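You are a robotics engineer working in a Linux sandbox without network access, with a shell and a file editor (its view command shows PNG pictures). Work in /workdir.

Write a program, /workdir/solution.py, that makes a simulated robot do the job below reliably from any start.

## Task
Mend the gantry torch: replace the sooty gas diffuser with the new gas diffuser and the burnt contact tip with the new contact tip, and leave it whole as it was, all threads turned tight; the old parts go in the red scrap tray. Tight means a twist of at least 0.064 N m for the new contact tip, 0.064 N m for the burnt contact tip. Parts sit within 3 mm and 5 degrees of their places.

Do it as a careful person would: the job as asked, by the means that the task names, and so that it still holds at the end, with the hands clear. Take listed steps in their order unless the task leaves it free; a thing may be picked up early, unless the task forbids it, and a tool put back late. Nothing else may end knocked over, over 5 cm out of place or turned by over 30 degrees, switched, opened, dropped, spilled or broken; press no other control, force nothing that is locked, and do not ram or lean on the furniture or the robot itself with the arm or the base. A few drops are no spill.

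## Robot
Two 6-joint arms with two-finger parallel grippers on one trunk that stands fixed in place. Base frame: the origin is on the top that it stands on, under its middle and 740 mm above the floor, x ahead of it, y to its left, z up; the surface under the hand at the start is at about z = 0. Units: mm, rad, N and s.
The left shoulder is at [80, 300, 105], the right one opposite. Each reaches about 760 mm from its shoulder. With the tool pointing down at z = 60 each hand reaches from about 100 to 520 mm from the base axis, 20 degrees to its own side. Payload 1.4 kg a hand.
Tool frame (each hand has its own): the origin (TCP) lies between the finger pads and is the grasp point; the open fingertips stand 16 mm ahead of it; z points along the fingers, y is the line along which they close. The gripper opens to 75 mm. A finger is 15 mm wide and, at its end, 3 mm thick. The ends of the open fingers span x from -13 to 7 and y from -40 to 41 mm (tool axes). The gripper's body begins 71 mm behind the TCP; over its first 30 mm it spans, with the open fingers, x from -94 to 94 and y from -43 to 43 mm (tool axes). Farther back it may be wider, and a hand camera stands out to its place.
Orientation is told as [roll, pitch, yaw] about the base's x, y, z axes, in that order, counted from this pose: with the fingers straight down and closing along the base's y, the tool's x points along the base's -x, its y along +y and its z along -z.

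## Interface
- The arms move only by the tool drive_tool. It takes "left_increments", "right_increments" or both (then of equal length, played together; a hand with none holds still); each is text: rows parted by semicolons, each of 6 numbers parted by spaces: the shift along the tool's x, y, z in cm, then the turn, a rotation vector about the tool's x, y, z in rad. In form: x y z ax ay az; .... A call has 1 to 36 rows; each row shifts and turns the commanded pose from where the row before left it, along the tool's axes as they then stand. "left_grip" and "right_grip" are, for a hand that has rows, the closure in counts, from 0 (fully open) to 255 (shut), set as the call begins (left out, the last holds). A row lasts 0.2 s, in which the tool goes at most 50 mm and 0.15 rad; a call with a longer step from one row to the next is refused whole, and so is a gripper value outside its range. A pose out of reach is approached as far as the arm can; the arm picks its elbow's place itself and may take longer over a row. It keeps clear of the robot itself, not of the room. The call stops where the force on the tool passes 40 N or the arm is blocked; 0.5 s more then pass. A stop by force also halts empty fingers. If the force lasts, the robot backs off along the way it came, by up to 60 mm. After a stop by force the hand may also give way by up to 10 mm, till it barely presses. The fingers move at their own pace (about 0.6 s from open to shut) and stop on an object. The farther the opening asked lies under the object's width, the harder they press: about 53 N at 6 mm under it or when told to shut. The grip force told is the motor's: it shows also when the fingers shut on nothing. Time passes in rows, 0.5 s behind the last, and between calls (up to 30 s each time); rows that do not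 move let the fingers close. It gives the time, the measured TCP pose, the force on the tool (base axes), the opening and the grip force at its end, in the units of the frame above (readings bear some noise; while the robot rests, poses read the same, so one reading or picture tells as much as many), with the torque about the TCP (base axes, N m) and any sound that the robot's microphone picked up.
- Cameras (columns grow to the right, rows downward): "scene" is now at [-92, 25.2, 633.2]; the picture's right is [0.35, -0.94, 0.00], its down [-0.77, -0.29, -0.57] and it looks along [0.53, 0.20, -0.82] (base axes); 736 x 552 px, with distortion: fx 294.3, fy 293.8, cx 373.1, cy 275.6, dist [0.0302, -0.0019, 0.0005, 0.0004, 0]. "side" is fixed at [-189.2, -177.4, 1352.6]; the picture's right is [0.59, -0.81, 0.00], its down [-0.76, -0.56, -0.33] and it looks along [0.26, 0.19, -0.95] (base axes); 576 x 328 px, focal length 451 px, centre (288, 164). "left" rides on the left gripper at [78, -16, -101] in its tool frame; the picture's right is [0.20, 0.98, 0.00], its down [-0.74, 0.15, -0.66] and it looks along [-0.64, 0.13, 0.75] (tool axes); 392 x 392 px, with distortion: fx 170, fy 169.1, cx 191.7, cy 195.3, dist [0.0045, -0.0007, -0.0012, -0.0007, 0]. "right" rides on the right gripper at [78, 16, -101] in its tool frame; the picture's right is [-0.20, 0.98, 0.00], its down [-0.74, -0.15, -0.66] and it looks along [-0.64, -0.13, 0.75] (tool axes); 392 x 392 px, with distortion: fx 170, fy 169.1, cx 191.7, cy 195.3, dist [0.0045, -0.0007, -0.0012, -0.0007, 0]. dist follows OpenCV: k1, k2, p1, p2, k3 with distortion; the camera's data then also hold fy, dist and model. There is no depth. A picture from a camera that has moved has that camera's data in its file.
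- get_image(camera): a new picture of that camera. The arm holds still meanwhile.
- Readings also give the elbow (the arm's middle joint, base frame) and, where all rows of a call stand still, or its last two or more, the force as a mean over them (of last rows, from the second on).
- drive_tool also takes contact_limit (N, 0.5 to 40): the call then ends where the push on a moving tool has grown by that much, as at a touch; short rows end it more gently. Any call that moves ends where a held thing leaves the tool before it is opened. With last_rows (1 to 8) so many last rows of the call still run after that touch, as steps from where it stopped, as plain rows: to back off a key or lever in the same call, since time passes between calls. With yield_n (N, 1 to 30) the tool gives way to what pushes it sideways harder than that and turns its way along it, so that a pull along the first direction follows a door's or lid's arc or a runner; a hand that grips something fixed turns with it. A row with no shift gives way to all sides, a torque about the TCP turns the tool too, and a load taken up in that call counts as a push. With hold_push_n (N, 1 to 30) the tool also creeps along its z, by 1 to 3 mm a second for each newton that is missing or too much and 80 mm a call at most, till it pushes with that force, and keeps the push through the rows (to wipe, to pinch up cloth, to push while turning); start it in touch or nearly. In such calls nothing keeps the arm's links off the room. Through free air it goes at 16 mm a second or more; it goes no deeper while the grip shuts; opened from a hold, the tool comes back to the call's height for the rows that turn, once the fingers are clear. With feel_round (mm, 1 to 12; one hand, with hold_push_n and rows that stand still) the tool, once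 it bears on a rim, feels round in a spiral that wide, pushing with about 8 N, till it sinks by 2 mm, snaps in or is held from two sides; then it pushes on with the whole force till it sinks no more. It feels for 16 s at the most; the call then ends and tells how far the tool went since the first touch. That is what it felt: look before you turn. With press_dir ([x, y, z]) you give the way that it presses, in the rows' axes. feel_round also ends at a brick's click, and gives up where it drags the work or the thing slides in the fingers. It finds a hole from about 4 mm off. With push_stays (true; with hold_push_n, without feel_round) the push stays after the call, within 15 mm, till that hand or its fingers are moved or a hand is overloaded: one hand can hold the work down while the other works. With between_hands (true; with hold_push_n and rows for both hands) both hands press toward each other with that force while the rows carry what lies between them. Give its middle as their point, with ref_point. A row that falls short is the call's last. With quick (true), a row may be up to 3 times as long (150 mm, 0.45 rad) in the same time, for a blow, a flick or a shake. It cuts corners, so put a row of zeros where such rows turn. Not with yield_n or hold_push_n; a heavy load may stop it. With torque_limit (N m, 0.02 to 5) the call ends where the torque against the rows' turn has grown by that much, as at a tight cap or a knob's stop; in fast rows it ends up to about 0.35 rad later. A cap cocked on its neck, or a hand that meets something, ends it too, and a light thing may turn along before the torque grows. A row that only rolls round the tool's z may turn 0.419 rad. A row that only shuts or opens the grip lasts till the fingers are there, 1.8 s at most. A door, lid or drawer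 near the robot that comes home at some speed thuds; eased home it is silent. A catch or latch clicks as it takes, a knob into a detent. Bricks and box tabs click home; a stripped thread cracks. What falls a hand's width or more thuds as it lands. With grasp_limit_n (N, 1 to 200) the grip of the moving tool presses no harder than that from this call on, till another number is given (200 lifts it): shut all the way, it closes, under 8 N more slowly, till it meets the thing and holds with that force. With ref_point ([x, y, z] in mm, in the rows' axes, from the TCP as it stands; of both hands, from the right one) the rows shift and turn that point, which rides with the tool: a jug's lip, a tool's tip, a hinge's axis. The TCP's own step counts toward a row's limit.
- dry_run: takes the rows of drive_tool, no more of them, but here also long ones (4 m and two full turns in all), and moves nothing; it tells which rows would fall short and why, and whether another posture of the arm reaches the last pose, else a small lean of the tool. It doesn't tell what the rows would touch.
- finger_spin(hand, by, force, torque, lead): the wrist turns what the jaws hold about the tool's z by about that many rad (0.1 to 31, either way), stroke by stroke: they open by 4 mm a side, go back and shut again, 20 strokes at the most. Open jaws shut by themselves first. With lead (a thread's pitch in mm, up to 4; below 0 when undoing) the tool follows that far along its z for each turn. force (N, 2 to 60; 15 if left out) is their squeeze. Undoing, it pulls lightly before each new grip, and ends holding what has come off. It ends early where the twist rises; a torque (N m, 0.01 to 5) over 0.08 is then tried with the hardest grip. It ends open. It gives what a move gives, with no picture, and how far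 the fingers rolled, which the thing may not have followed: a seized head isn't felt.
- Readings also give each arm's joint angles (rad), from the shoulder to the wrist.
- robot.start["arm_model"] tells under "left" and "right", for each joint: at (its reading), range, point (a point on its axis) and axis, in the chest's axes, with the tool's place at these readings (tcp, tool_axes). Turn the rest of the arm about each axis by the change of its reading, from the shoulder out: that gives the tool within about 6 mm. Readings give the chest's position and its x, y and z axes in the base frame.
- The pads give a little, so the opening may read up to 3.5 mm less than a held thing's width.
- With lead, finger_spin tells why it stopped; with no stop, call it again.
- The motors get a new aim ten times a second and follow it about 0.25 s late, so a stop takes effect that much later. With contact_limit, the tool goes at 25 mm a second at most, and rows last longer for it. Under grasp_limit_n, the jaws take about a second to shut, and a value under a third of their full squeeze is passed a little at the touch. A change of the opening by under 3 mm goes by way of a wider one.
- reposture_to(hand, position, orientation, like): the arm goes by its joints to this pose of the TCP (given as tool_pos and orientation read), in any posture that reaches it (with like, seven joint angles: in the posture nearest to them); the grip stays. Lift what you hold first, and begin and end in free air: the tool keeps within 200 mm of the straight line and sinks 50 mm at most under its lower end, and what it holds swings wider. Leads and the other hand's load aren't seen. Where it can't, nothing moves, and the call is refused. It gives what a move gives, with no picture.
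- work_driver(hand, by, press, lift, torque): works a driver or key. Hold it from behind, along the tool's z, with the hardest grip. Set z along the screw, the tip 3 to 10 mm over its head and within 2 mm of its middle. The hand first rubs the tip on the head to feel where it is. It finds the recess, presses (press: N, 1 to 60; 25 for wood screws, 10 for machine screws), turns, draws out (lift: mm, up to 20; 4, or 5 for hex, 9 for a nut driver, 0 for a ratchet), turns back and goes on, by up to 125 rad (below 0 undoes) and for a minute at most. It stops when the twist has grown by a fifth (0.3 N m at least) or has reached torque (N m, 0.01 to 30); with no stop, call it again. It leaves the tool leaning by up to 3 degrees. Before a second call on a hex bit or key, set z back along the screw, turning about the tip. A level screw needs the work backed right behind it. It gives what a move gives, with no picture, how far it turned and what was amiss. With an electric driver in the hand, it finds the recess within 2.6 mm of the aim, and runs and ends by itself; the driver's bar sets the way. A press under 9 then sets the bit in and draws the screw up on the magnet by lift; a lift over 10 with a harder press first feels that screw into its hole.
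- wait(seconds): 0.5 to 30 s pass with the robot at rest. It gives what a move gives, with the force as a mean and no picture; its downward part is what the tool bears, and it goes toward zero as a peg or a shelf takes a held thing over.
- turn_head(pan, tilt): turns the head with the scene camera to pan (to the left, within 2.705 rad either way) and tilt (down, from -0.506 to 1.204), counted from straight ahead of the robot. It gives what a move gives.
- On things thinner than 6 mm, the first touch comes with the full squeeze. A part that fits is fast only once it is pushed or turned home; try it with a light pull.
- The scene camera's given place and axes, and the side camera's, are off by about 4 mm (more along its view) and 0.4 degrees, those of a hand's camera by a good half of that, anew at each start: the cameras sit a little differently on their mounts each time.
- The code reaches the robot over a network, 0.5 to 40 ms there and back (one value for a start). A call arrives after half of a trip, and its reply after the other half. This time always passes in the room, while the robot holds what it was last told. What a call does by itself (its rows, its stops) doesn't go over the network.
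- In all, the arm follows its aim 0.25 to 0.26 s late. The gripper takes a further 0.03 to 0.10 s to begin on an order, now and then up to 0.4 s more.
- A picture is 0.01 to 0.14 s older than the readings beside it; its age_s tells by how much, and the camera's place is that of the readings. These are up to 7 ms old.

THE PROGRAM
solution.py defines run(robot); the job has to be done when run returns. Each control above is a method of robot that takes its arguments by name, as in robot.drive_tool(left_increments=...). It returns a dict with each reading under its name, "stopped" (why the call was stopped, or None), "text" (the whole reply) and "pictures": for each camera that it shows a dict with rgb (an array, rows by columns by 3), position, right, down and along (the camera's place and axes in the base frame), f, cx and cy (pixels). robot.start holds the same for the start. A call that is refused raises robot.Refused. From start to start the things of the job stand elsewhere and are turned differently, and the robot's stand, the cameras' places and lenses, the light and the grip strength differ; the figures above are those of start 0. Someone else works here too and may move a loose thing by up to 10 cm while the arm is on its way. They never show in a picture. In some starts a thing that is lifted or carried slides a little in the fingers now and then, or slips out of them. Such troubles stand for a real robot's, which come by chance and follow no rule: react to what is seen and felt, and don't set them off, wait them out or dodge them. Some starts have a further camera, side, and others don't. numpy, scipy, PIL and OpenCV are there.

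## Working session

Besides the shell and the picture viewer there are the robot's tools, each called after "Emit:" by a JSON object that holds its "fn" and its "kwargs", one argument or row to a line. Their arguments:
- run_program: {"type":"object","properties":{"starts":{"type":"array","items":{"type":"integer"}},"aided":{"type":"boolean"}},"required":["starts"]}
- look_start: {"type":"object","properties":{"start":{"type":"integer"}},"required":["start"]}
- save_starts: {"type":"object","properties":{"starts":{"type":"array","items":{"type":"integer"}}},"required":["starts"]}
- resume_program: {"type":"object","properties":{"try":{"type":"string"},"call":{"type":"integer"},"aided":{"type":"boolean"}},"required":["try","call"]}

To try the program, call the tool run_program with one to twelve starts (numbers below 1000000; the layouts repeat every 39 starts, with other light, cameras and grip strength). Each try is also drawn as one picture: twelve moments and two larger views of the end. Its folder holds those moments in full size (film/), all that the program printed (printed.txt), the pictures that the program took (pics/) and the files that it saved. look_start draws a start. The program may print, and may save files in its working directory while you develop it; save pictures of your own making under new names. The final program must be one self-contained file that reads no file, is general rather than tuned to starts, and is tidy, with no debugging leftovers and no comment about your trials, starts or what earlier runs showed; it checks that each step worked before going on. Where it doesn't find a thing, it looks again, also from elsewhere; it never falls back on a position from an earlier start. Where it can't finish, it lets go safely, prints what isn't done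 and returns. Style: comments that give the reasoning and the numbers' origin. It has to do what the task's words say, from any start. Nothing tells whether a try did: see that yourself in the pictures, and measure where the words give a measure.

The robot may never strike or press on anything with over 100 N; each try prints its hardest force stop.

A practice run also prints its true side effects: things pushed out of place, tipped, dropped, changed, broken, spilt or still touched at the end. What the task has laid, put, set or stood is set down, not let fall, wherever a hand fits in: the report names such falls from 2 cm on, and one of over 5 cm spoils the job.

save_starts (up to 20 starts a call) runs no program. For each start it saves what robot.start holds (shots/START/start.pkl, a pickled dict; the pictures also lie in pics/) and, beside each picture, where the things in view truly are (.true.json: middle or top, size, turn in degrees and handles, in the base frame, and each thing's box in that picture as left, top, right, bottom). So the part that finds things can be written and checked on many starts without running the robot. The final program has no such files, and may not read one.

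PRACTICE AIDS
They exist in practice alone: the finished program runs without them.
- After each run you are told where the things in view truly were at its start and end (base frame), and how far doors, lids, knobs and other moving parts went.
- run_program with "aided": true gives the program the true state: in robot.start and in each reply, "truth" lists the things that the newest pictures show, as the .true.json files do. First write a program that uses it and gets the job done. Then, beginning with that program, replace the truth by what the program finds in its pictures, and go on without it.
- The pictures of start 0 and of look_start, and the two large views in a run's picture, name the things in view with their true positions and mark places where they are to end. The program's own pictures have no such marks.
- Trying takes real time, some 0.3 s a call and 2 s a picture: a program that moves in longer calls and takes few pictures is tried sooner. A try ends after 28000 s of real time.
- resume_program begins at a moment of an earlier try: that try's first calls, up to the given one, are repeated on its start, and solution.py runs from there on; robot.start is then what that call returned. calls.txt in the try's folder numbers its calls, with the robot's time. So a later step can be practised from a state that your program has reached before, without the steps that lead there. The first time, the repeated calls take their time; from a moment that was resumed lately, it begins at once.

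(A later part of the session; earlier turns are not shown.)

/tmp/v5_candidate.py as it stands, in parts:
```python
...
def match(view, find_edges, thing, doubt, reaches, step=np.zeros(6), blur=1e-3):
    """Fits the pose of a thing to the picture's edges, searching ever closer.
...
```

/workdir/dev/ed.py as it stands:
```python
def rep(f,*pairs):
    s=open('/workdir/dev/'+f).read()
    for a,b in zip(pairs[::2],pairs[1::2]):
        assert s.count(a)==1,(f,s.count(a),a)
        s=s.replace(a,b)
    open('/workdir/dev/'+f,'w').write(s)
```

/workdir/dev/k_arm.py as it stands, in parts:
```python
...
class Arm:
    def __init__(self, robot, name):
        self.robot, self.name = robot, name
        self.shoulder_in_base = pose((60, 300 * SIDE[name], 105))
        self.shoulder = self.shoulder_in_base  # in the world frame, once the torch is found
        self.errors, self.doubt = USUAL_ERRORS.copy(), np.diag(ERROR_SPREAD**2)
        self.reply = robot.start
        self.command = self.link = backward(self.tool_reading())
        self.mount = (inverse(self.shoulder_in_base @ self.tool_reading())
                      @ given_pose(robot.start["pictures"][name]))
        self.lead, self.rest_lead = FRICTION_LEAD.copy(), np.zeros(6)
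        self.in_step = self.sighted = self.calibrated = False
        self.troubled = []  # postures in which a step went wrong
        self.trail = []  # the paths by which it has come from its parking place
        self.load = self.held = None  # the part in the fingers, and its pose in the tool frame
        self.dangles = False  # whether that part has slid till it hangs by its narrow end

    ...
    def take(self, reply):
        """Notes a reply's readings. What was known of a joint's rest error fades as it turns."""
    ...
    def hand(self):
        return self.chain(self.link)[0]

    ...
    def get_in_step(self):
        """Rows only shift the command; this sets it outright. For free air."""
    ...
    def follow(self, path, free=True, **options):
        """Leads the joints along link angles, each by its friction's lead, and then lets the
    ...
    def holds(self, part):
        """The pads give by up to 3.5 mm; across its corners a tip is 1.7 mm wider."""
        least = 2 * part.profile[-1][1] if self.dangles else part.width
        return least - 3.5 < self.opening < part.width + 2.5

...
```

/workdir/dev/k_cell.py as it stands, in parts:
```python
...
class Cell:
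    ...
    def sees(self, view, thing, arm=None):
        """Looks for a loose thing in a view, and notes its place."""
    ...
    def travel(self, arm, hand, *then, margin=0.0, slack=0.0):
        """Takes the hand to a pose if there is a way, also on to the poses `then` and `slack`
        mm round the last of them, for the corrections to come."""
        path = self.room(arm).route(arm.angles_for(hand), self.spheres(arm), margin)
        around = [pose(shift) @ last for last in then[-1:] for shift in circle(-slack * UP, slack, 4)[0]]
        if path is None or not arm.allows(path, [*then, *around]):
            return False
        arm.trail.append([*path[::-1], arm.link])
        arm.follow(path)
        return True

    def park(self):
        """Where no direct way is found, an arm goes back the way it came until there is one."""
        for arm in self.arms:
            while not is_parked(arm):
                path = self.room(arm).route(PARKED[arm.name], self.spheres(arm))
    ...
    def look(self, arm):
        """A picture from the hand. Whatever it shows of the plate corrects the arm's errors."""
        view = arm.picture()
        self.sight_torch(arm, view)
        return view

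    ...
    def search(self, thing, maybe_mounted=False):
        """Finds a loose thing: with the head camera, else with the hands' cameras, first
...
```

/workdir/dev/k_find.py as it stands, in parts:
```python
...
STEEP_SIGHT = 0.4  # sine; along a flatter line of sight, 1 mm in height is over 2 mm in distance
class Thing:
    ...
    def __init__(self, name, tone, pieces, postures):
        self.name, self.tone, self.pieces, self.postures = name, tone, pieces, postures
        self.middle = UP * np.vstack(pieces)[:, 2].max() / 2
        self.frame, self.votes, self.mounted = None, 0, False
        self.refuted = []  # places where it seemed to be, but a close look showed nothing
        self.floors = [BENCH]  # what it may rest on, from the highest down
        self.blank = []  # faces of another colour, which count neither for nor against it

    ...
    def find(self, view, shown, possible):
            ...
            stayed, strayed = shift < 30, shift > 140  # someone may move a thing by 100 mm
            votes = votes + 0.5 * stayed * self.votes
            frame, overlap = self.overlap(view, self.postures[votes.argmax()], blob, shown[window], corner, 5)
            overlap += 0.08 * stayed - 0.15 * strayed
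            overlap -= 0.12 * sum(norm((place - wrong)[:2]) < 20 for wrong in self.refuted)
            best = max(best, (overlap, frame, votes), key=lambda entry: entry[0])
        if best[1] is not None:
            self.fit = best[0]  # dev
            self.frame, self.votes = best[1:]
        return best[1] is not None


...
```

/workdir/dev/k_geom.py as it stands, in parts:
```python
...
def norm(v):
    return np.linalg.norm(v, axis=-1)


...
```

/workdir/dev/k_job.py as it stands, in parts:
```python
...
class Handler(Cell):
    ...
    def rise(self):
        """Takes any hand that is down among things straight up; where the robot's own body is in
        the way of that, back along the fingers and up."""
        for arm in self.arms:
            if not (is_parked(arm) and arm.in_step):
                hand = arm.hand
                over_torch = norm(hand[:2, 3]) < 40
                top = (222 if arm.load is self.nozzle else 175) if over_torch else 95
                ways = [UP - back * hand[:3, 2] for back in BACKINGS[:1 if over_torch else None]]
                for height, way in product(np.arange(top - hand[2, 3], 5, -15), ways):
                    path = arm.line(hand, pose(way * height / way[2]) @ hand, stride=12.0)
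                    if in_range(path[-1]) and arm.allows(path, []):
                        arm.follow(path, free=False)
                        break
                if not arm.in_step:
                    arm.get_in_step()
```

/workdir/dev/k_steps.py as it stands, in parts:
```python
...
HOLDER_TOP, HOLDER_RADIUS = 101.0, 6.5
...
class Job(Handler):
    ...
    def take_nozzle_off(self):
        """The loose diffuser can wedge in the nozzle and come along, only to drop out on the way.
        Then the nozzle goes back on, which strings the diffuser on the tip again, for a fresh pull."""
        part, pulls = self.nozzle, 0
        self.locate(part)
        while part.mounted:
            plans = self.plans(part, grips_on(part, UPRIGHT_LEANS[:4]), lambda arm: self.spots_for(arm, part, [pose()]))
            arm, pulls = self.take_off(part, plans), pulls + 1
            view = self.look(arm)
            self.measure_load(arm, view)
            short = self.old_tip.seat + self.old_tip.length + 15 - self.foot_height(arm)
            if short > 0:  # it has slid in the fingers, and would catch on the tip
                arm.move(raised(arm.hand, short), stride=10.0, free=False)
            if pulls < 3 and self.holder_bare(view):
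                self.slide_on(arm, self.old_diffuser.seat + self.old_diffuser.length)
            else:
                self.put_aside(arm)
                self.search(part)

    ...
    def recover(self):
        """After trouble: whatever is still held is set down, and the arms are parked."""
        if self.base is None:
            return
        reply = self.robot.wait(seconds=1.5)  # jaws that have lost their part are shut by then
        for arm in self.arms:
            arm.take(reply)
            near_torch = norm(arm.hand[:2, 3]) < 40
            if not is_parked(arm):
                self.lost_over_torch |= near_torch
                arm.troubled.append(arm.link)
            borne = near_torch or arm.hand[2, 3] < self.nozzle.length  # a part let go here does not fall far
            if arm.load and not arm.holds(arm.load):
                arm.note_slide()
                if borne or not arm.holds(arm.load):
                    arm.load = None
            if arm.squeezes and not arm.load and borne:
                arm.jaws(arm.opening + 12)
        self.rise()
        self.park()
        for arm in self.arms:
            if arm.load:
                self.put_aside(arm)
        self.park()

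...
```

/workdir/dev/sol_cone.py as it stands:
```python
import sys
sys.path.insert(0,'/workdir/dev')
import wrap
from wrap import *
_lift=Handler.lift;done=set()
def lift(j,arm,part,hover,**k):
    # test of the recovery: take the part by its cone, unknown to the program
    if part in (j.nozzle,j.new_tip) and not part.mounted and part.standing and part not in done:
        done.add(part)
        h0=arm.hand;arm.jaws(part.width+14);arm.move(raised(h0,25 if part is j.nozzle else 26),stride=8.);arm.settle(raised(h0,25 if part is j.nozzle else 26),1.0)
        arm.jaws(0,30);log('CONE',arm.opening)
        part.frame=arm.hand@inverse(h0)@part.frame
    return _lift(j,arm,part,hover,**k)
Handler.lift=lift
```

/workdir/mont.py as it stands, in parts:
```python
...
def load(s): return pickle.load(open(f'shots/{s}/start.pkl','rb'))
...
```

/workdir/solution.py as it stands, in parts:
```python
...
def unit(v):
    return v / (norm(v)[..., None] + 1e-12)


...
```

View /workdir/pics/s.png

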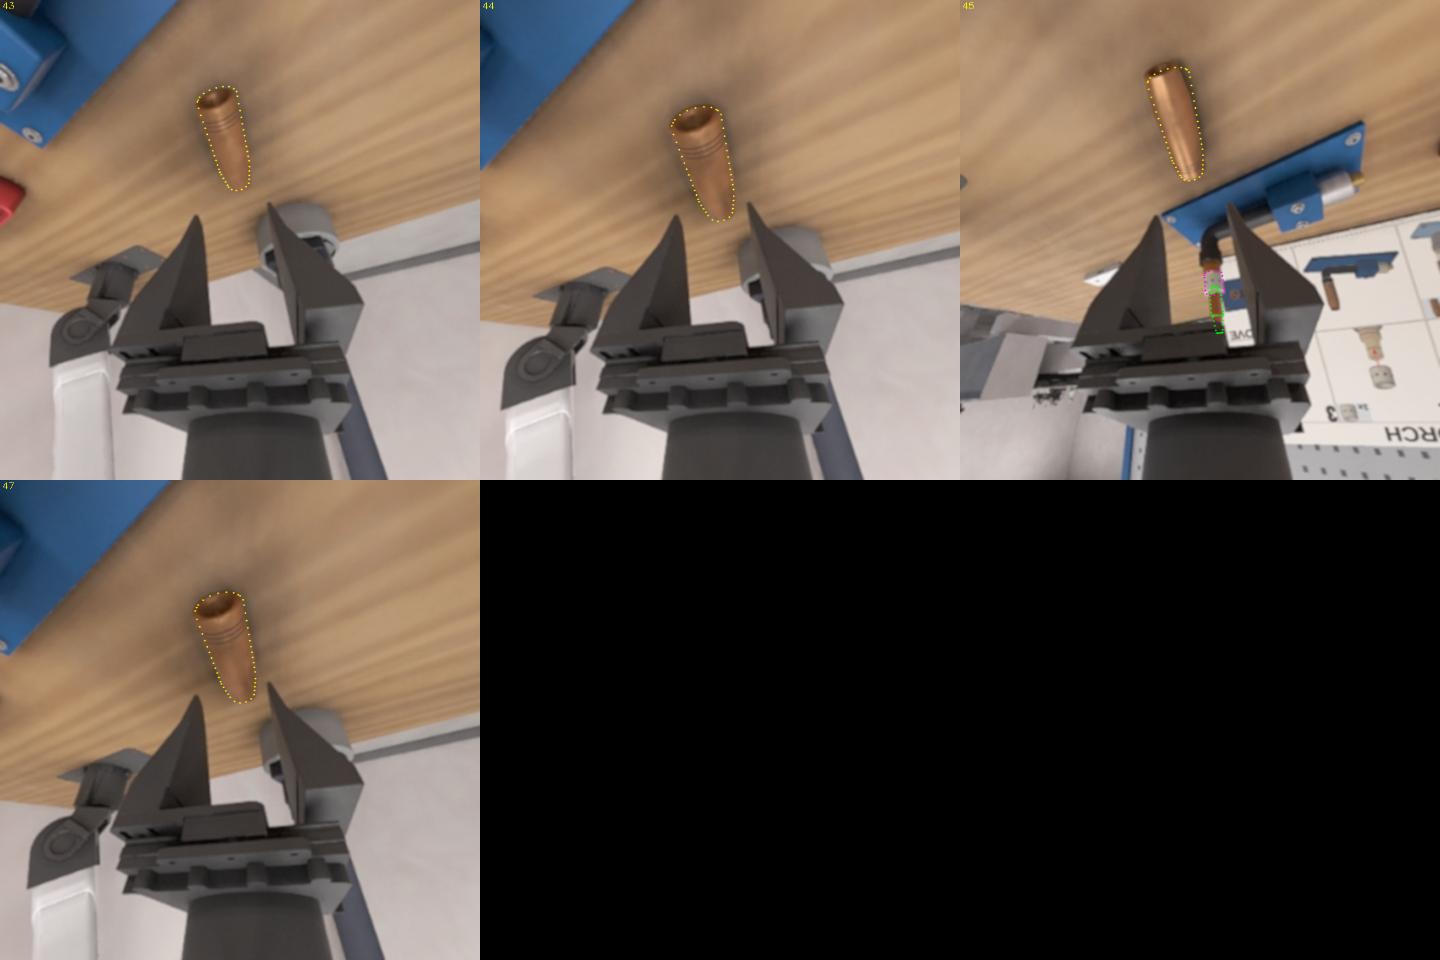

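```bash
cd /workdir/runs; python3 - <<'E'
import pickle,numpy as np,glob
np.set_printoptions(precision=0,suppress=True,linewidth=220)
A=[]
for f in sorted(glob.glob('0[67]*/miss.pkl')):
    try:M=pickle.load(open(f,'rb'))
    except Exception: continue
    for m in M:
        if 'short' in m and not f.startswith('079_start858'):A.append((abs(m['short']).max(),f.split('/')[0],m['n'],m['free'],m['site'][-45:],m['short']*1e3,m['miss'],round(float(m['command'][3]),2) if 'command' in m else 0))
A.sort(key=lambda a:-a[0]);print(len(A),len({a[1] for a in A}))
for a in A[:45]:print('%.3f'%a[0],*a[1:])
print(np.percentile([a[0]*1e3 for a in A if a[3]],[50,90,99,99.9]))
E
cd ../dev; grep -n "# dev" k_*.py
```

```text
15917 50
0.091 065_start333 439 True fit_nozzle>locate>survey>park [  8.  91. -55.  -0.   4.  -8.] [13. 12. -0.] 1.45
0.086 065_start333 502 True fit_nozzle>park [  5.  86. -55. -15.  -6. -13.] [17. 12.  1.] 1.45
0.077 065_start333 520 True finish>scrap>locate>survey>park [ -5.  77. -47. -15.   3.  -2.] [15. 10.  0.] 1.46
0.074 079_start880 552 True finish>scrap>locate>survey>park [-74.  -4.  20.  -7.   9.  61.] [  8. -14.  -4.] 1.44
0.074 079_start880 493 True fit_nozzle>locate>survey>park [-74. -12.  28. -13.  10.  54.] [  7. -14.  -5.] 1.45
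0.073 079_start880 535 True fit_nozzle>park [-73.  -2.  26.  -8.  14.  57.] [  7. -13.  -6.] 1.43
0.073 073_start659 218 True <lambda>>scrap>set_down>let_go>move [  9. -24.  73. -25.  -1.  -9.] [-6. -3. -7.] 1.37
0.064 079_start880 496 True fit_nozzle>fetch>park [-64.  -6.  20.  -8.   6.  46.] [  7. -12.  -4.] 1.44
0.061 061_start160 439 False fit_nozzle>press_home>move [  1.  36.  56. -61.   1.   1.] [  1.   1. -23.] 0.98
0.061 065_start333 442 True fit_nozzle>fetch>park [ -1.  61. -58.  -0.   2.   7.] [12.  8.  5.] 1.45
0.060 065_start333 336 True recover>park [  8.  60. -34.  -3.   2.  -9.] [ 9.  9. -1.] 1.45
0.060 065_start333 480 True fit_nozzle>slide_on>tries>move [  2.  60.   1. -16.   1.  -3.] [  6.  -6. -19.] 1.18
0.056 073_start657 51 False take_nozzle_off>put_aside>set_down>move [  3.   7.  21. -56.  -2.   1.] [ 0. -7. -5.] 0.81
0.056 061_start160 438 False fit_nozzle>press_home>move [  3.  22.  50. -56.   1.   1.] [  1.   1. -18.] 1.0
0.055 073_start632 460 True fit_nozzle>park [-55. -17.  31.   4.  20.  32.] [ -0. -12.  -5.] 1.44
0.054 072_start406 308 False fit_nozzle>press_home>move [ -3.  26.  54. -51.   0.   0.] [  0.  -1. -19.] 0.99
0.054 068_start523 286 True fit_diffuser>fetch>lay_out>set_down>move [-54.   5.  -4.   1.  -6.  37.] [10.  4.  1.] 0.97
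0.054 068_start523 284 True fit_diffuser>fetch>lay_out>bring>travel [-54.  -4.  -2.   6. -13.  49.] [11.  4.  3.] 1.26
0.054 065_start333 445 True recover>park [  2.  54. -50.  -0.   2.  -5.] [10.  8.  4.] 1.45
0.054 074_start719 406 True fit_nozzle>slide_on>tries>move [  1.  54.  21. -33.  -2.  -1.] [  6.   5. -19.] 1.12
0.053 061_start323 435 True fit_nozzle>park [-53.  21.   1.  -8.  16.  41.] [ 9. -5. -3.] 1.45
0.053 073_start662 94 False take_nozzle_off>put_aside>set_down>move [  6.   5.  16. -53.  -3.  -0.] [ 4.  6. -3.] 0.54
0.053 079_start880 555 True finish>scrap>locate>survey>park [-53.  -1.  15.  -2.   6.  43.] [  5. -11.  -4.] 1.44
0.053 073_start628 476 False fit_nozzle>press_home>move [ -0.  28.  51. -53.   1.   1.] [  1.   0. -19.] 1.0
0.053 074_start705 459 True fit_nozzle>park [ 53.  10.   9.   6. -20. -36.] [ 4.  8. -4.] 1.44
0.052 074_start722 187 True <lambda>>scrap>bring>travel [ -3.  44. -52.  24.   0.   2.] [ 2.  2. -7.] 1.35
0.052 068_start445 459 False fit_nozzle>press_home>move [ -0.  24.  52. -50.  -1.  -2.] [ -0.  -0. -18.] 1.0
0.052 074_start707 536 False fit_nozzle>press_home>move [ -3.  31.  52. -50.   1.  -0.] [  1.  -0. -19.] 1.06
0.052 079_start886 300 True it_tip>start_thread>leave_mounted>let_go>move [ 10. -23. -52.  42.   3.  -9.] [-5.  2. 19.] 1.51
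0.052 068_start562 431 False fit_nozzle>press_home>move [ -1.  33.  49. -52.   1.   3.] [  1.   0. -19.] 0.98
0.051 073_start632 485 True finish>scrap>locate>survey>park [-51. -14.  20.   3.  22.  36.] [  1. -10.  -3.] 1.44
0.051 065_start333 523 True finish>scrap>locate>survey>park [  1.  51. -46.  -5.   3.   7.] [10.  8.  4.] 1.45
0.051 068_start523 533 False fit_nozzle>press_home>move [  1.  29.  51. -43.  -2.   4.] [ -1.  -1. -19.] 0.99
0.051 061_start323 402 True fit_nozzle>locate>survey>park [-51.  18.  -5. -14.  12.  39.] [10. -4. -1.] 1.46
0.051 079_start880 244 True fit_tip>locate>survey>park [-51.   6.  11. -11.  10.  41.] [ 7. -7. -4.] 1.45
0.051 074_start727 477 False fit_nozzle>press_home>move [ -1.  28.  51. -48.   3.  -0.] [ -1.  -1. -20.] 1.08
0.051 074_start725 452 False fit_nozzle>press_home>move [ -2.  27.  51. -51.   7.  -0.] [  0.   1. -19.] 1.02
0.050 068_start484 429 False fit_nozzle>press_home>move [ -4.  33.  50. -47.   1.   3.] [  0.  -1. -20.] 0.99
0.050 061_start160 437 False fit_nozzle>press_home>move [  1.  20.  45. -50.  -1.  -1.] [  1.   1. -16.] 1.02
0.050 065_start340 984 False fit_nozzle>press_home>move [ -1.  48.  50. -48.  -2.  -0.] [ -0.  -1. -26.] 1.02
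0.050 079_start880 170 False <lambda>>scrap>set_down>move [ -7.  11.  16. -50.  -4.  11.] [ 7. -0. -5.] 0.69
0.050 079_start824 546 False fit_nozzle>fetch>pick_up>lift>move [ -4. -50.  12. -29.  -3.   3.] [ 4.  2. 23.] 1.24
0.050 065_start333 514 False fit_nozzle>press_home>move [ -1.  50.  44. -38.   3.   0.] [ -0.   1. -28.] 0.9
0.049 074_start714 509 False fit_nozzle>press_home>move [ -2.  30.  49. -47.  -3.   1.] [  1.  -1. -18.] 1.01
0.049 064_start160 1204 False fit_nozzle>press_home>move [ -4.  30.  48. -49.   2.  -1.] [  1.  -1. -19.] 0.98
[ 6. 15. 32. 59.]
k_find.py:161:            self.fit = best[0]  # dev
k_job.py:153:        self.fitted = step_of(inverse(before) @ frame), agreeing  # dev
k_steps.py:44:        self.rose = arm.hand[2, 3] - before[2, 3]  # dev
k_steps.py:86:        self.friction = friction  # dev
k_steps.py:94:            self.twists = []  # dev
k_steps.py:101:                    self.twists.append(round(twist, 2))  # dev
k_steps.py:231:        self.share = share  # dev
k_steps.py:240:        self.cool = map_coordinates(tones(view)[1], view.project(points).T[::-1], order=1).mean()  # dev
k_steps.py:301:        self.share = (soot(*tones(view)) * floor * shown).sum() / (size + 1e-9)  # dev
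k_steps.py:332:        self.fitted = step_of(inverse(part.home) @ frame), agreeing  # dev
```

```bash
cd /workdir/runs; python3 - <<'E'
import pickle,numpy as np,glob
np.set_printoptions(precision=0,suppress=True,linewidth=220)
for r in '079_start880','074_start705','079_start858':
    M=pickle.load(open(r+'/miss.pkl','rb'));print(r)
    for m in M:
        if m['site'].endswith('park') or m['n']<8:
            if m['n']<500:print(m['n'],m['arm'][0],m['site'][-30:],'miss',m['miss'],'short',m['short']*1e3,'rest',m['rest']*1e3)
A=[]
for f in sorted(glob.glob('07[34]*/miss.pkl')):
    for m in pickle.load(open(f,'rb')):
        if m['site'].endswith('travel'):A.append((m['n'],np.linalg.norm(m['miss'])))
A=np.array(A)
for lo in range(0,600,100):
    a=A[(A[:,0]>=lo)&(A[:,0]<lo+100),1];print(lo,len(a),np.percentile(a,[50,90,100]).round(1).tolist())
E
```

```text
079_start880
1 r prepare>set_up>move miss [ 1. -2. -2.] short [-5. 16. -5.  3.  1.  8.] rest [-1.  4. -1.  1.  0.  2.]
3 r prepare>set_up miss [ 1.  1. -0.] short [ 4.  1.  0. -1.  4. -3.] rest [-0.  4. -1.  1.  1.  1.]
4 l prepare>set_up>move miss [ 1. -0. -3.] short [-2. 13.  3. -3. -1. -2.] rest [-1.  4.  1. -1. -0. -1.]
6 l prepare>set_up miss [-0. -2.  1.] short [-2.  3. -8. 11. -4.  2.] rest [-1.  4. -1.  2. -2.  0.]
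21 r prepare>calibrate>park miss [ 2.  2. -1.] short [-4. 13. -4.  6. 21. -3.] rest [-2.  1. -4.  2.  4.  3.]
33 l _nozzle_off>locate>survey>park miss [ 2. -1. -0.] short [-7.  7. -4. -0. -2.  7.] rest [-0.  4. -7.  2.  0.  2.]
54 l _nozzle_off>search>survey>park miss [ 2. -5. -2.] short [-17.   4.   4.   6.  -7.  15.] rest [-4.  0. -7. -3. -3.  4.]
176 l mbda>>scrap>locate>survey>park miss [ 4. -6. -3.] short [-34.   7.   8.  -3.   5.  27.] rest [ -3.  16. -12.  -7.   8.   2.]
203 l it_diffuser>locate>survey>park miss [ 3. -6. -1.] short [-29.  -6.  10.  -4.  -1.  20.] rest [ -3.  17. -15.  -6.   6.   2.]
244 l fit_tip>locate>survey>park miss [ 7. -7. -4.] short [-51.   6.  11. -11.  10.  41.] rest [  9.  16. -15.  -7.   3.  -7.]
263 r recover>park miss [ 1. -0. -0.] short [ 3. -1.  2. -7.  0. -2.] rest [ 1. -5. -4.  0.  2. -2.]
352 r fit_tip>park miss [ 1. -4. -2.] short [-16.  25. -10.   5.   6.  10.] rest [ -3.  -6. -15.   9.   0.   3.]
493 l fit_nozzle>locate>survey>park miss [  7. -14.  -5.] short [-74. -12.  28. -13.  10.  54.] rest [ 26.  29. -30.  -5.   6.  -6.]
496 l fit_nozzle>fetch>park miss [  7. -12.  -4.] short [-64.  -6.  20.  -8.   6.  46.] rest [ 22.  27. -27.  -7.   7.  -2.]
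074_start705
1 r prepare>set_up>move miss [ 2.  0. -1.] short [ 0. 12. -6.  1.  5.  4.] rest [ 0.  4. -2.  0.  1.  1.]
3 r prepare>set_up miss [-1. -0.  1.] short [-7. -1. -6.  6.  3.  4.] rest [-2.  3. -3.  2.  2.  2.]
4 l prepare>set_up>move miss [ 1.  1. -1.] short [ 4.  9. -2. -1. -6. -5.] rest [ 1.  3. -1. -0. -2. -2.]
6 l prepare>set_up miss [ 0. -1.  1.] short [-7. -0. -3.  2.  5.  4.] rest [-1.  3. -2.  0. -0. -0.]
21 r prepare>calibrate>park miss [ 1.  4. -0.] short [-1. -5.  3.  3. 25.  6.] rest [-2. -2.  1. -1.  5.  2.]
33 l _nozzle_off>locate>survey>park miss [1. 1. 0.] short [ 2.  2. -2. -5. -2. -6.] rest [ 2.  2. -1. -2.  1. -2.]
54 r _nozzle_off>search>survey>park miss [ 0.  2. -5.] short [ 14.  14.   8.   6.  -6. -12.] rest [ 1. -2. -3. -4.  0. -1.]
183 l mbda>>scrap>locate>survey>park miss [ 3. -1.  2.] short [-13.  -1.  -7.  -3.   8.  18.] rest [  5.  -0. -13.   4.   1.  -6.]
205 l it_diffuser>locate>survey>park miss [ 1.  1. -1.] short [-0.  4.  2. -7.  4.  5.] rest [  8.   7. -13.   4.   2.  -6.]
256 r fit_tip>locate>survey>park miss [-0. -0.  0.] short [ 0. -5.  2. -3. -2. -1.] rest [-2.  2. -4. -4.  2. -1.]
290 r fit_tip>park miss [ 2.  1. -2.] short [ 9. 11.  0. -1. -2. -8.] rest [ 1.  1. -6. -2.  1. -0.]
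417 r fit_nozzle>locate>survey>park miss [ 5.  6. -5.] short [ 40.   8.  15.  -7.  -9. -31.] rest [ -2.  17. -20.   3.  -0.   0.]
459 r fit_nozzle>park miss [ 4.  8. -4.] short [ 53.  10.   9.   6. -20. -36.] rest [ -9.  14. -18.  -6.   3.   1.]
476 r inish>scrap>locate>survey>park miss [ 3.  6. -3.] short [ 42.  -7.  17.  -8. -20. -32.] rest [ -6.  15. -20.  -2.   3.  -1.]
079_start858
1 r prepare>set_up>move miss [ 2. -1. -2.] short [-3. 17. -6.  1.  1.  7.] rest [-1.  4. -2.  0.  0.  2.]
3 r prepare>set_up miss [ 0.  1. -1.] short [ 0.  7. -3.  6.  4. -2.] rest [-1.  6. -3.  2.  2.  1.]
4 l prepare>set_up>move miss [ 2.  1. -1.] short [ 4. 14. -9.  4. -4. -6.] rest [ 1.  4. -3.  1. -1. -2.]
6 l prepare>set_up miss [ 1. -2. -0.] short [-8.  1. -1.  2.  0.  8.] rest [-1.  4. -3.  2. -1.  1.]
21 r prepare>calibrate>park miss [ 2.  3. -2.] short [-0.  8.  3.  1. 20. -4.] rest [ 1.  2. -2. -1.  4.  2.]
33 l _nozzle_off>locate>survey>park miss [-1. -0. -1.] short [2. 2. 0. 5. 4. 5.] rest [ 0.  1. -3.  0. -2. -0.]
55 l _nozzle_off>search>survey>park miss [ 2.  1. -2.] short [-1. 15. -3.  0.  3.  2.] rest [ 1. -3. -7.  1.  1.  2.]
180 l mbda>>scrap>locate>survey>park miss [-1. -1. -4.] short [-3. 11.  6.  6.  3.  4.] rest [-12.  -5.   1.   3.   1.  11.]
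202 l it_diffuser>locate>survey>park miss [-2.  0. -1.] short [ 5.  0.  4.  5.  0. -7.] rest [-15.  -5.  -1.  10.   1.  15.]
244 r fit_tip>locate>survey>park miss [-1. -1. -3.] short [-6. 13.  1.  5. -0.  3.] rest [-2. -5. -2. -1.  1. -3.]
292 r recover>park miss [-1. -1.  2.] short [ -4.   7. -14.  12.  -1.  -3.] rest [ 2. 11. -1. -3. -1. -2.]
446 l fit_nozzle>locate>survey>park miss [-0. -3. -1.] short [-13. -13.  12.  -6.   6.   8.] rest [-13.  12. -20.  12.   5.  20.]
484 l recover>park miss [ 8. -5. 42.] short [-126.   27. -194.  117.   99.   63.] rest [-11.  24. -34.  19.  12.   9.]
495 l recover>park miss [ 6. -1. 38.] short [-120.   22. -177.   98.  124.   70.] rest [-12.  38. -49.  33.  12.  11.]
497 l fit_nozzle>locate>survey>park miss [ 1. -5. 39.] short [-120.  -15. -158.   98.  121.   61.] rest [-16.  34. -52.  37.  15.  14.]
0 240 [2.7, 5.8, 11.3]
100 61 [3.6, 6.4, 10.0]
200 122 [2.7, 5.3, 12.4]
300 20 [3.1, 5.3, 10.1]
400 62 [3.8, 6.5, 8.7]
500 9 [3.8, 6.9, 7.8]
```

```bash
cd /workdir/runs; python3 - <<'E'
import glob,re,collections
C=collections.Counter();odd=[]
for f in sorted(glob.glob('0[4-7]*/log.txt')):
    if f.startswith('079'):continue
    for l in open(f):
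        if re.match(r'\s*\d+\s+\d+ (shut_on|lift|bring|let_go) ',l):
            o=float(re.search(r' o([\d.]+)',l).group(1));C[round(o*2)/2]+=1
            if o<9.8 or 14<o<19 or 23<o<26.3:odd.append(f[:13]+l[:100].rstrip())
print(sorted(C.items()));print('\n'.join(odd[:40]))
E
```

```text
[(10.0, 1), (10.5, 1299), (11.0, 1923), (11.5, 696), (12.0, 1634), (12.5, 206), (18.5, 81), (19.0, 915), (19.5, 377), (24.0, 1), (24.5, 2), (25.0, 1), (25.5, 1), (26.5, 195), (27.0, 1042), (27.5, 1030), (28.0, 168)]
040_start48/l 229  522 shut_on l [-169.9  -76.5   21. ] h-89 l0.28 o18.9 F[ 0.   1.5 -0.1]
040_start48/l 230  525 lift l [-168.6  -78.8   90.6] h-89 l0.27 o18.9
040_start48/l 233  528 bring l [  2.4   5.4 141.1] h-59 l0.27 o18.9 goal [ 0.  0. 79.]
040_start48/l 241  542 let_go l [-2.6  2.7 99.5] h-60 l0.28 o18.9 foot [-0.8 -0.5 78.8] F[ 1.2 -1.5  2.7]
040_start51/l 264  620 shut_on l [ -0.5   1.4 101.7] h-75 l0.29 o18.7 F[-0.1  0.2  0.4]
040_start51/l 265  622 lift l [ -2.    3.9 153. ] h-75 l0.30 o18.5
040_start51/l 268  630 bring l [ -8.3 332.3 104.5] h-75 l0.31 o18.5 goal [ -8.1 330.8   4. ]
040_start51/l 270  636 let_go l [ -9.8 333.7  27.3] h-75 l0.28 o18.5 foot [ -9.4 332.2   5.2] F[1.7 0.4 4. ]
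041_start55/l 177  428 shut_on r [-2.8 -2.8 98.4] h44 l0.41 o18.9 F[-0.8 -0.6  0.8]
041_start55/l 178  430 lift r [ -3.1  -4.  144.8] h44 l0.41 o18.9
041_start55/l 181  436 bring r [ -6.  298.1 102. ] h90 l0.43 o18.9 goal [ -8.  300.9   4. ]
041_start56/l 197  482 shut_on r [ -36.2 -175.9   20.8] h-28 l0.28 o18.5 F[ 0.6 -0.4  0.3]
041_start56/l 198  485 lift r [ -32.4 -175.3   97.8] h-28 l0.29 o18.5
041_start56/l 201  489 bring r [ -0.4  -1.8 150. ] h45 l0.28 o18.5 goal [ 0.  0. 79.]
041_start56/l 220  521 let_go r [-0.9 -1.4 99.4] h44 l0.28 o18.5 foot [ 0.6  0.2 79.2] F[-0.3  1.4  1.7]
041_start60/l 245  572 lift r [-127.4   67.4   90.2] h73 l0.26 o18.9
041_start60/l 248  575 bring r [  3.1  -3.5 141.2] h59 l0.26 o18.9 goal [ 0.  0. 79.]
041_start60/l 263  599 let_go r [ -1.5  -2.7 100.1] h59 l0.28 o18.9 foot [ 0.6  0.2 79.3] F[-0.3 -0.3  1.2]
041_start61/l 210  485 shut_on l [-128.4  -67.3   20.9] h-74 l0.27 o18.8 F[1.  2.3 0.2]
041_start61/l 211  488 lift l [-127.7  -69.3   91.2] h-75 l0.26 o18.8
041_start61/l 214  491 bring l [ -1.    1.9 139.5] h-44 l0.25 o18.8 goal [ 0.  0. 79.]
041_start61/l 221  502 let_go l [-2.3  0.7 99.2] h-45 l0.28 o18.8 foot [-0.3 -1.2 78.6] F[0.1 1.4 0.8]
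041_start64/l 191  454 shut_on l [-1.4  3.9 96.9] h-58 l0.42 o18.9 F[-0.3 -2.4  0.1]
041_start64/l 192  456 lift l [ -1.4   4.5 153.9] h-59 l0.44 o18.9
041_start64/l 195  463 bring l [ -8.9 336.9 101.1] h-74 l0.42 o18.9 goal [ -7.5 330.2   4. ]
041_start64/l 197  469 let_go l [ -9.8 334.4  22.2] h-75 l0.41 o18.9 foot [ -8.9 330.4   5.1] F[ 0.7 -0.8  4.2]
042_start68/l 215  487 bring l [ -8.1 267.   97.1] h59 l0.27 o18.9 goal [ -7.6 271.7   4. ]
042_start68/l 217  492 let_go l [-11.8 268.3  25.5] h60 l0.27 o18.9 foot [-10.4 271.4   5.3] F[0.4 0.4 4.4]
042_start72/l 217  505 shut_on r [ -63.2 -109.3   19.9] h29 l0.27 o18.9 F[0.7 1.2 0.1]
042_start72/l 218  507 lift r [ -61.1 -111.2   95.9] h29 l0.27 o18.9
042_start72/l 221  511 bring r [ -2.2  -4.2 145.2] h59 l0.27 o18.9 goal [ 0.  0. 79.]
042_start72/l 230  526 let_go r [-1.2 -2.3 98.9] h60 l0.28 o18.9 foot [ 0.5  0.2 79.6] F[-0.2  0.5  1.3]
042_start76/l 223  499 shut_on r [70.4 13.  21.4] h44 l0.29 o18.9 F[-1.6 -1.3  0.7]
042_start76/l 224  502 lift r [71.5 12.6 91.3] h44 l0.28 o18.9
042_start76/l 227  506 bring r [ -2.7  -1.9 149.9] h44 l0.28 o18.9 goal [ 0.  0. 79.]
042_start76/l 243  531 let_go r [ -1.8  -2.1 100. ] h44 l0.29 o18.9 foot [ 0.7 -0.1 79.1] F[-0.1 -0.3  1.5]
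042_start77/l 208  478 shut_on l [-163.4    7.7   19.7] h-135 l0.70 o18.9 F[1.3 0.6 0.7]
042_start77/l 209  481 lift l [-161.2    4.5   95.9] h-135 l0.71 o18.9
042_start77/l 212  486 bring l [  1.7  -2.2 147.5] h-60 l0.72 o18.9 goal [ 0.  0. 79.]
042_start77/l 252  551 let_go l [-2.1  2.5 98.6] h-59 l0.72 o18.9 foot [ 1.1 -2.  79.6] F[-0.9  0.5  0.1]
```

```bash
cd /workdir/dev; cat > e.py <<'E'
import ed
ed.rep('k_arm.py','''        """The pads give by up to 3.5 mm; across its corners a tip is 1.7 mm wider."""
''','''        """At these forces the pads give by under 2 mm; across its corners a tip is 1.7 mm wider."""
''','return least - 3.5 < self','return least - 2.5 < self',
'''        self.command = self.link
        self.take(reply)
''','''        self.command, self.rest_lead = self.link, np.zeros(6)
        self.take(reply)
''')
ed.rep('k_steps.py','''                arm.troubled.append(arm.link)
            borne = near_torch or arm.hand[2, 3] < self.nozzle.length  # a part let go here does not fall far
''','''                arm.troubled.append(arm.link)
                arm.in_step = False  # at a joint's end, the robot may have cut the command short untold
            # What is let go this low stays on the bench, or strung on the torch.
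            borne = arm.hand[2, 3] < self.nozzle.length + near_torch * HOLDER_TOP
''')
ed.rep('k_job.py','''                top = (222 if arm.load is self.nozzle else 175) if over_torch else 95
''','''                top = 175 if over_torch else 95
                if over_torch and arm.load is self.nozzle:  # its foot must clear the tip's end, at 139
                    top = 160 + hand[2, 3] - (hand @ arm.held)[2, 3]
''','''        view = self.look(arm)
        if unit(view.eye - part.centre)[2] > STEEP_SIGHT:
            self.sees(view, part, arm)
''','''        view, first = self.look(arm), copy.copy(part)
        if unit(view.eye - part.centre)[2] > STEEP_SIGHT:
            self.sees(view, part, arm)
        if part.fit < first.fit and part.frame[:3, 2] @ first.frame[:3, 2] < -0.9:
            part.frame, part.votes = first.frame, first.votes  # the poorer view has mistaken its ends
''')
ed.rep('k_find.py','''            self.fit = best[0]  # dev
''','','''            self.frame, self.votes = best[1:]
''','''            self.fit, self.frame, self.votes = best
''','''        self.refuted = []  # places''','''        self.fit = 0.0  # how well its outline matched when it was last seen
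        self.refuted = []  # places''')
ed.rep('k_cell.py','''                    arm.follow(path)
                    break
''','''                    arm.follow(path)
                    # Over many rows the command drifts; that shows as a miss beyond friction's.
                    if abs(arm.link - path[-1]).max() > 0.035:
                        arm.get_in_step()
                        arm.follow(path[-1:])
                    break
''')
E
python3 e.py; diff <(cat bak_v6/k_{arm,cell,find,job,steps}.py) <(cat k_{arm,cell,find,job,steps}.py); cp sol_cone.py ../solution.py
```

```text
41a42
>         self.dangles = False  # whether that part has slid till it hangs by its narrow end
197c198
<         self.command = self.link
---
>         self.command, self.rest_lead = self.link, np.zeros(6)
257,258c258,267
<         """The pads give by up to 3.5 mm; across its corners a tip is 1.7 mm wider."""
<         return -3.5 < self.opening - part.width < 2.5
---
>         """At these forces the pads give by under 2 mm; across its corners a tip is 1.7 mm wider."""
>         least = 2 * part.profile[-1][1] if self.dangles else part.width
>         return least - 2.5 < self.opening < part.width + 2.5
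> 
>     def note_slide(self):
>         """The fingertips may have caught a sliding load by its cone; the opening tells where."""
>         (low, wide), (high, narrow) = self.load.profile[-2:]
>         caught_at = np.interp(self.opening / 2, [narrow, wide], [high, low])
>         self.held = self.held @ pose((carry(inverse(self.held), FINGER_OUTLINE[3])[2] - caught_at) * UP)
>         self.dangles = True
262c271
<         closure = np.clip(round(255 * (1 - opening / FULL_OPENING)), 0, 255)
---
>         closure, self.dangles = np.clip(round(255 * (1 - opening / FULL_OPENING)), 0, 255), False
460a470,473
>                     # Over many rows the command drifts; that shows as a miss beyond friction's.
>                     if abs(arm.link - path[-1]).max() > 0.035:
>                         arm.get_in_step()
>                         arm.follow(path[-1:])
671a685
>         self.fit = 0.0  # how well its outline matched when it was last seen
736,737c750
<             self.fit = best[0]  # dev
<             self.frame, self.votes = best[1:]
---
>             self.fit, self.frame, self.votes = best
1105c1118
<         view = self.look(arm)
---
>         view, first = self.look(arm), copy.copy(part)
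1107a1121,1122
>         if part.fit < first.fit and part.frame[:3, 2] @ first.frame[:3, 2] < -0.9:
>             part.frame, part.votes = first.frame, first.votes  # the poorer view has mistaken its ends
1237c1252,1254
<                 top = (222 if arm.load is self.nozzle else 175) if over_torch else 95
---
>                 top = 175 if over_torch else 95
>                 if over_torch and arm.load is self.nozzle:  # its foot must clear the tip's end, at 139
>                     top = 160 + hand[2, 3] - (hand @ arm.held)[2, 3]
1601a1619,1621
>                 arm.in_step = False  # at a joint's end, the robot may have cut the command short untold
>             # What is let go this low stays on the bench, or strung on the torch.
>             borne = arm.hand[2, 3] < self.nozzle.length + near_torch * HOLDER_TOP
1603,1604c1623,1626
<                 arm.load = None
<             if arm.squeezes and not arm.load and (near_torch or arm.hand[2, 3] < self.nozzle.length):
---
>                 arm.note_slide()
>                 if borne or not arm.holds(arm.load):
>                     arm.load = None
>             if arm.squeezes and not arm.load and borne:
```

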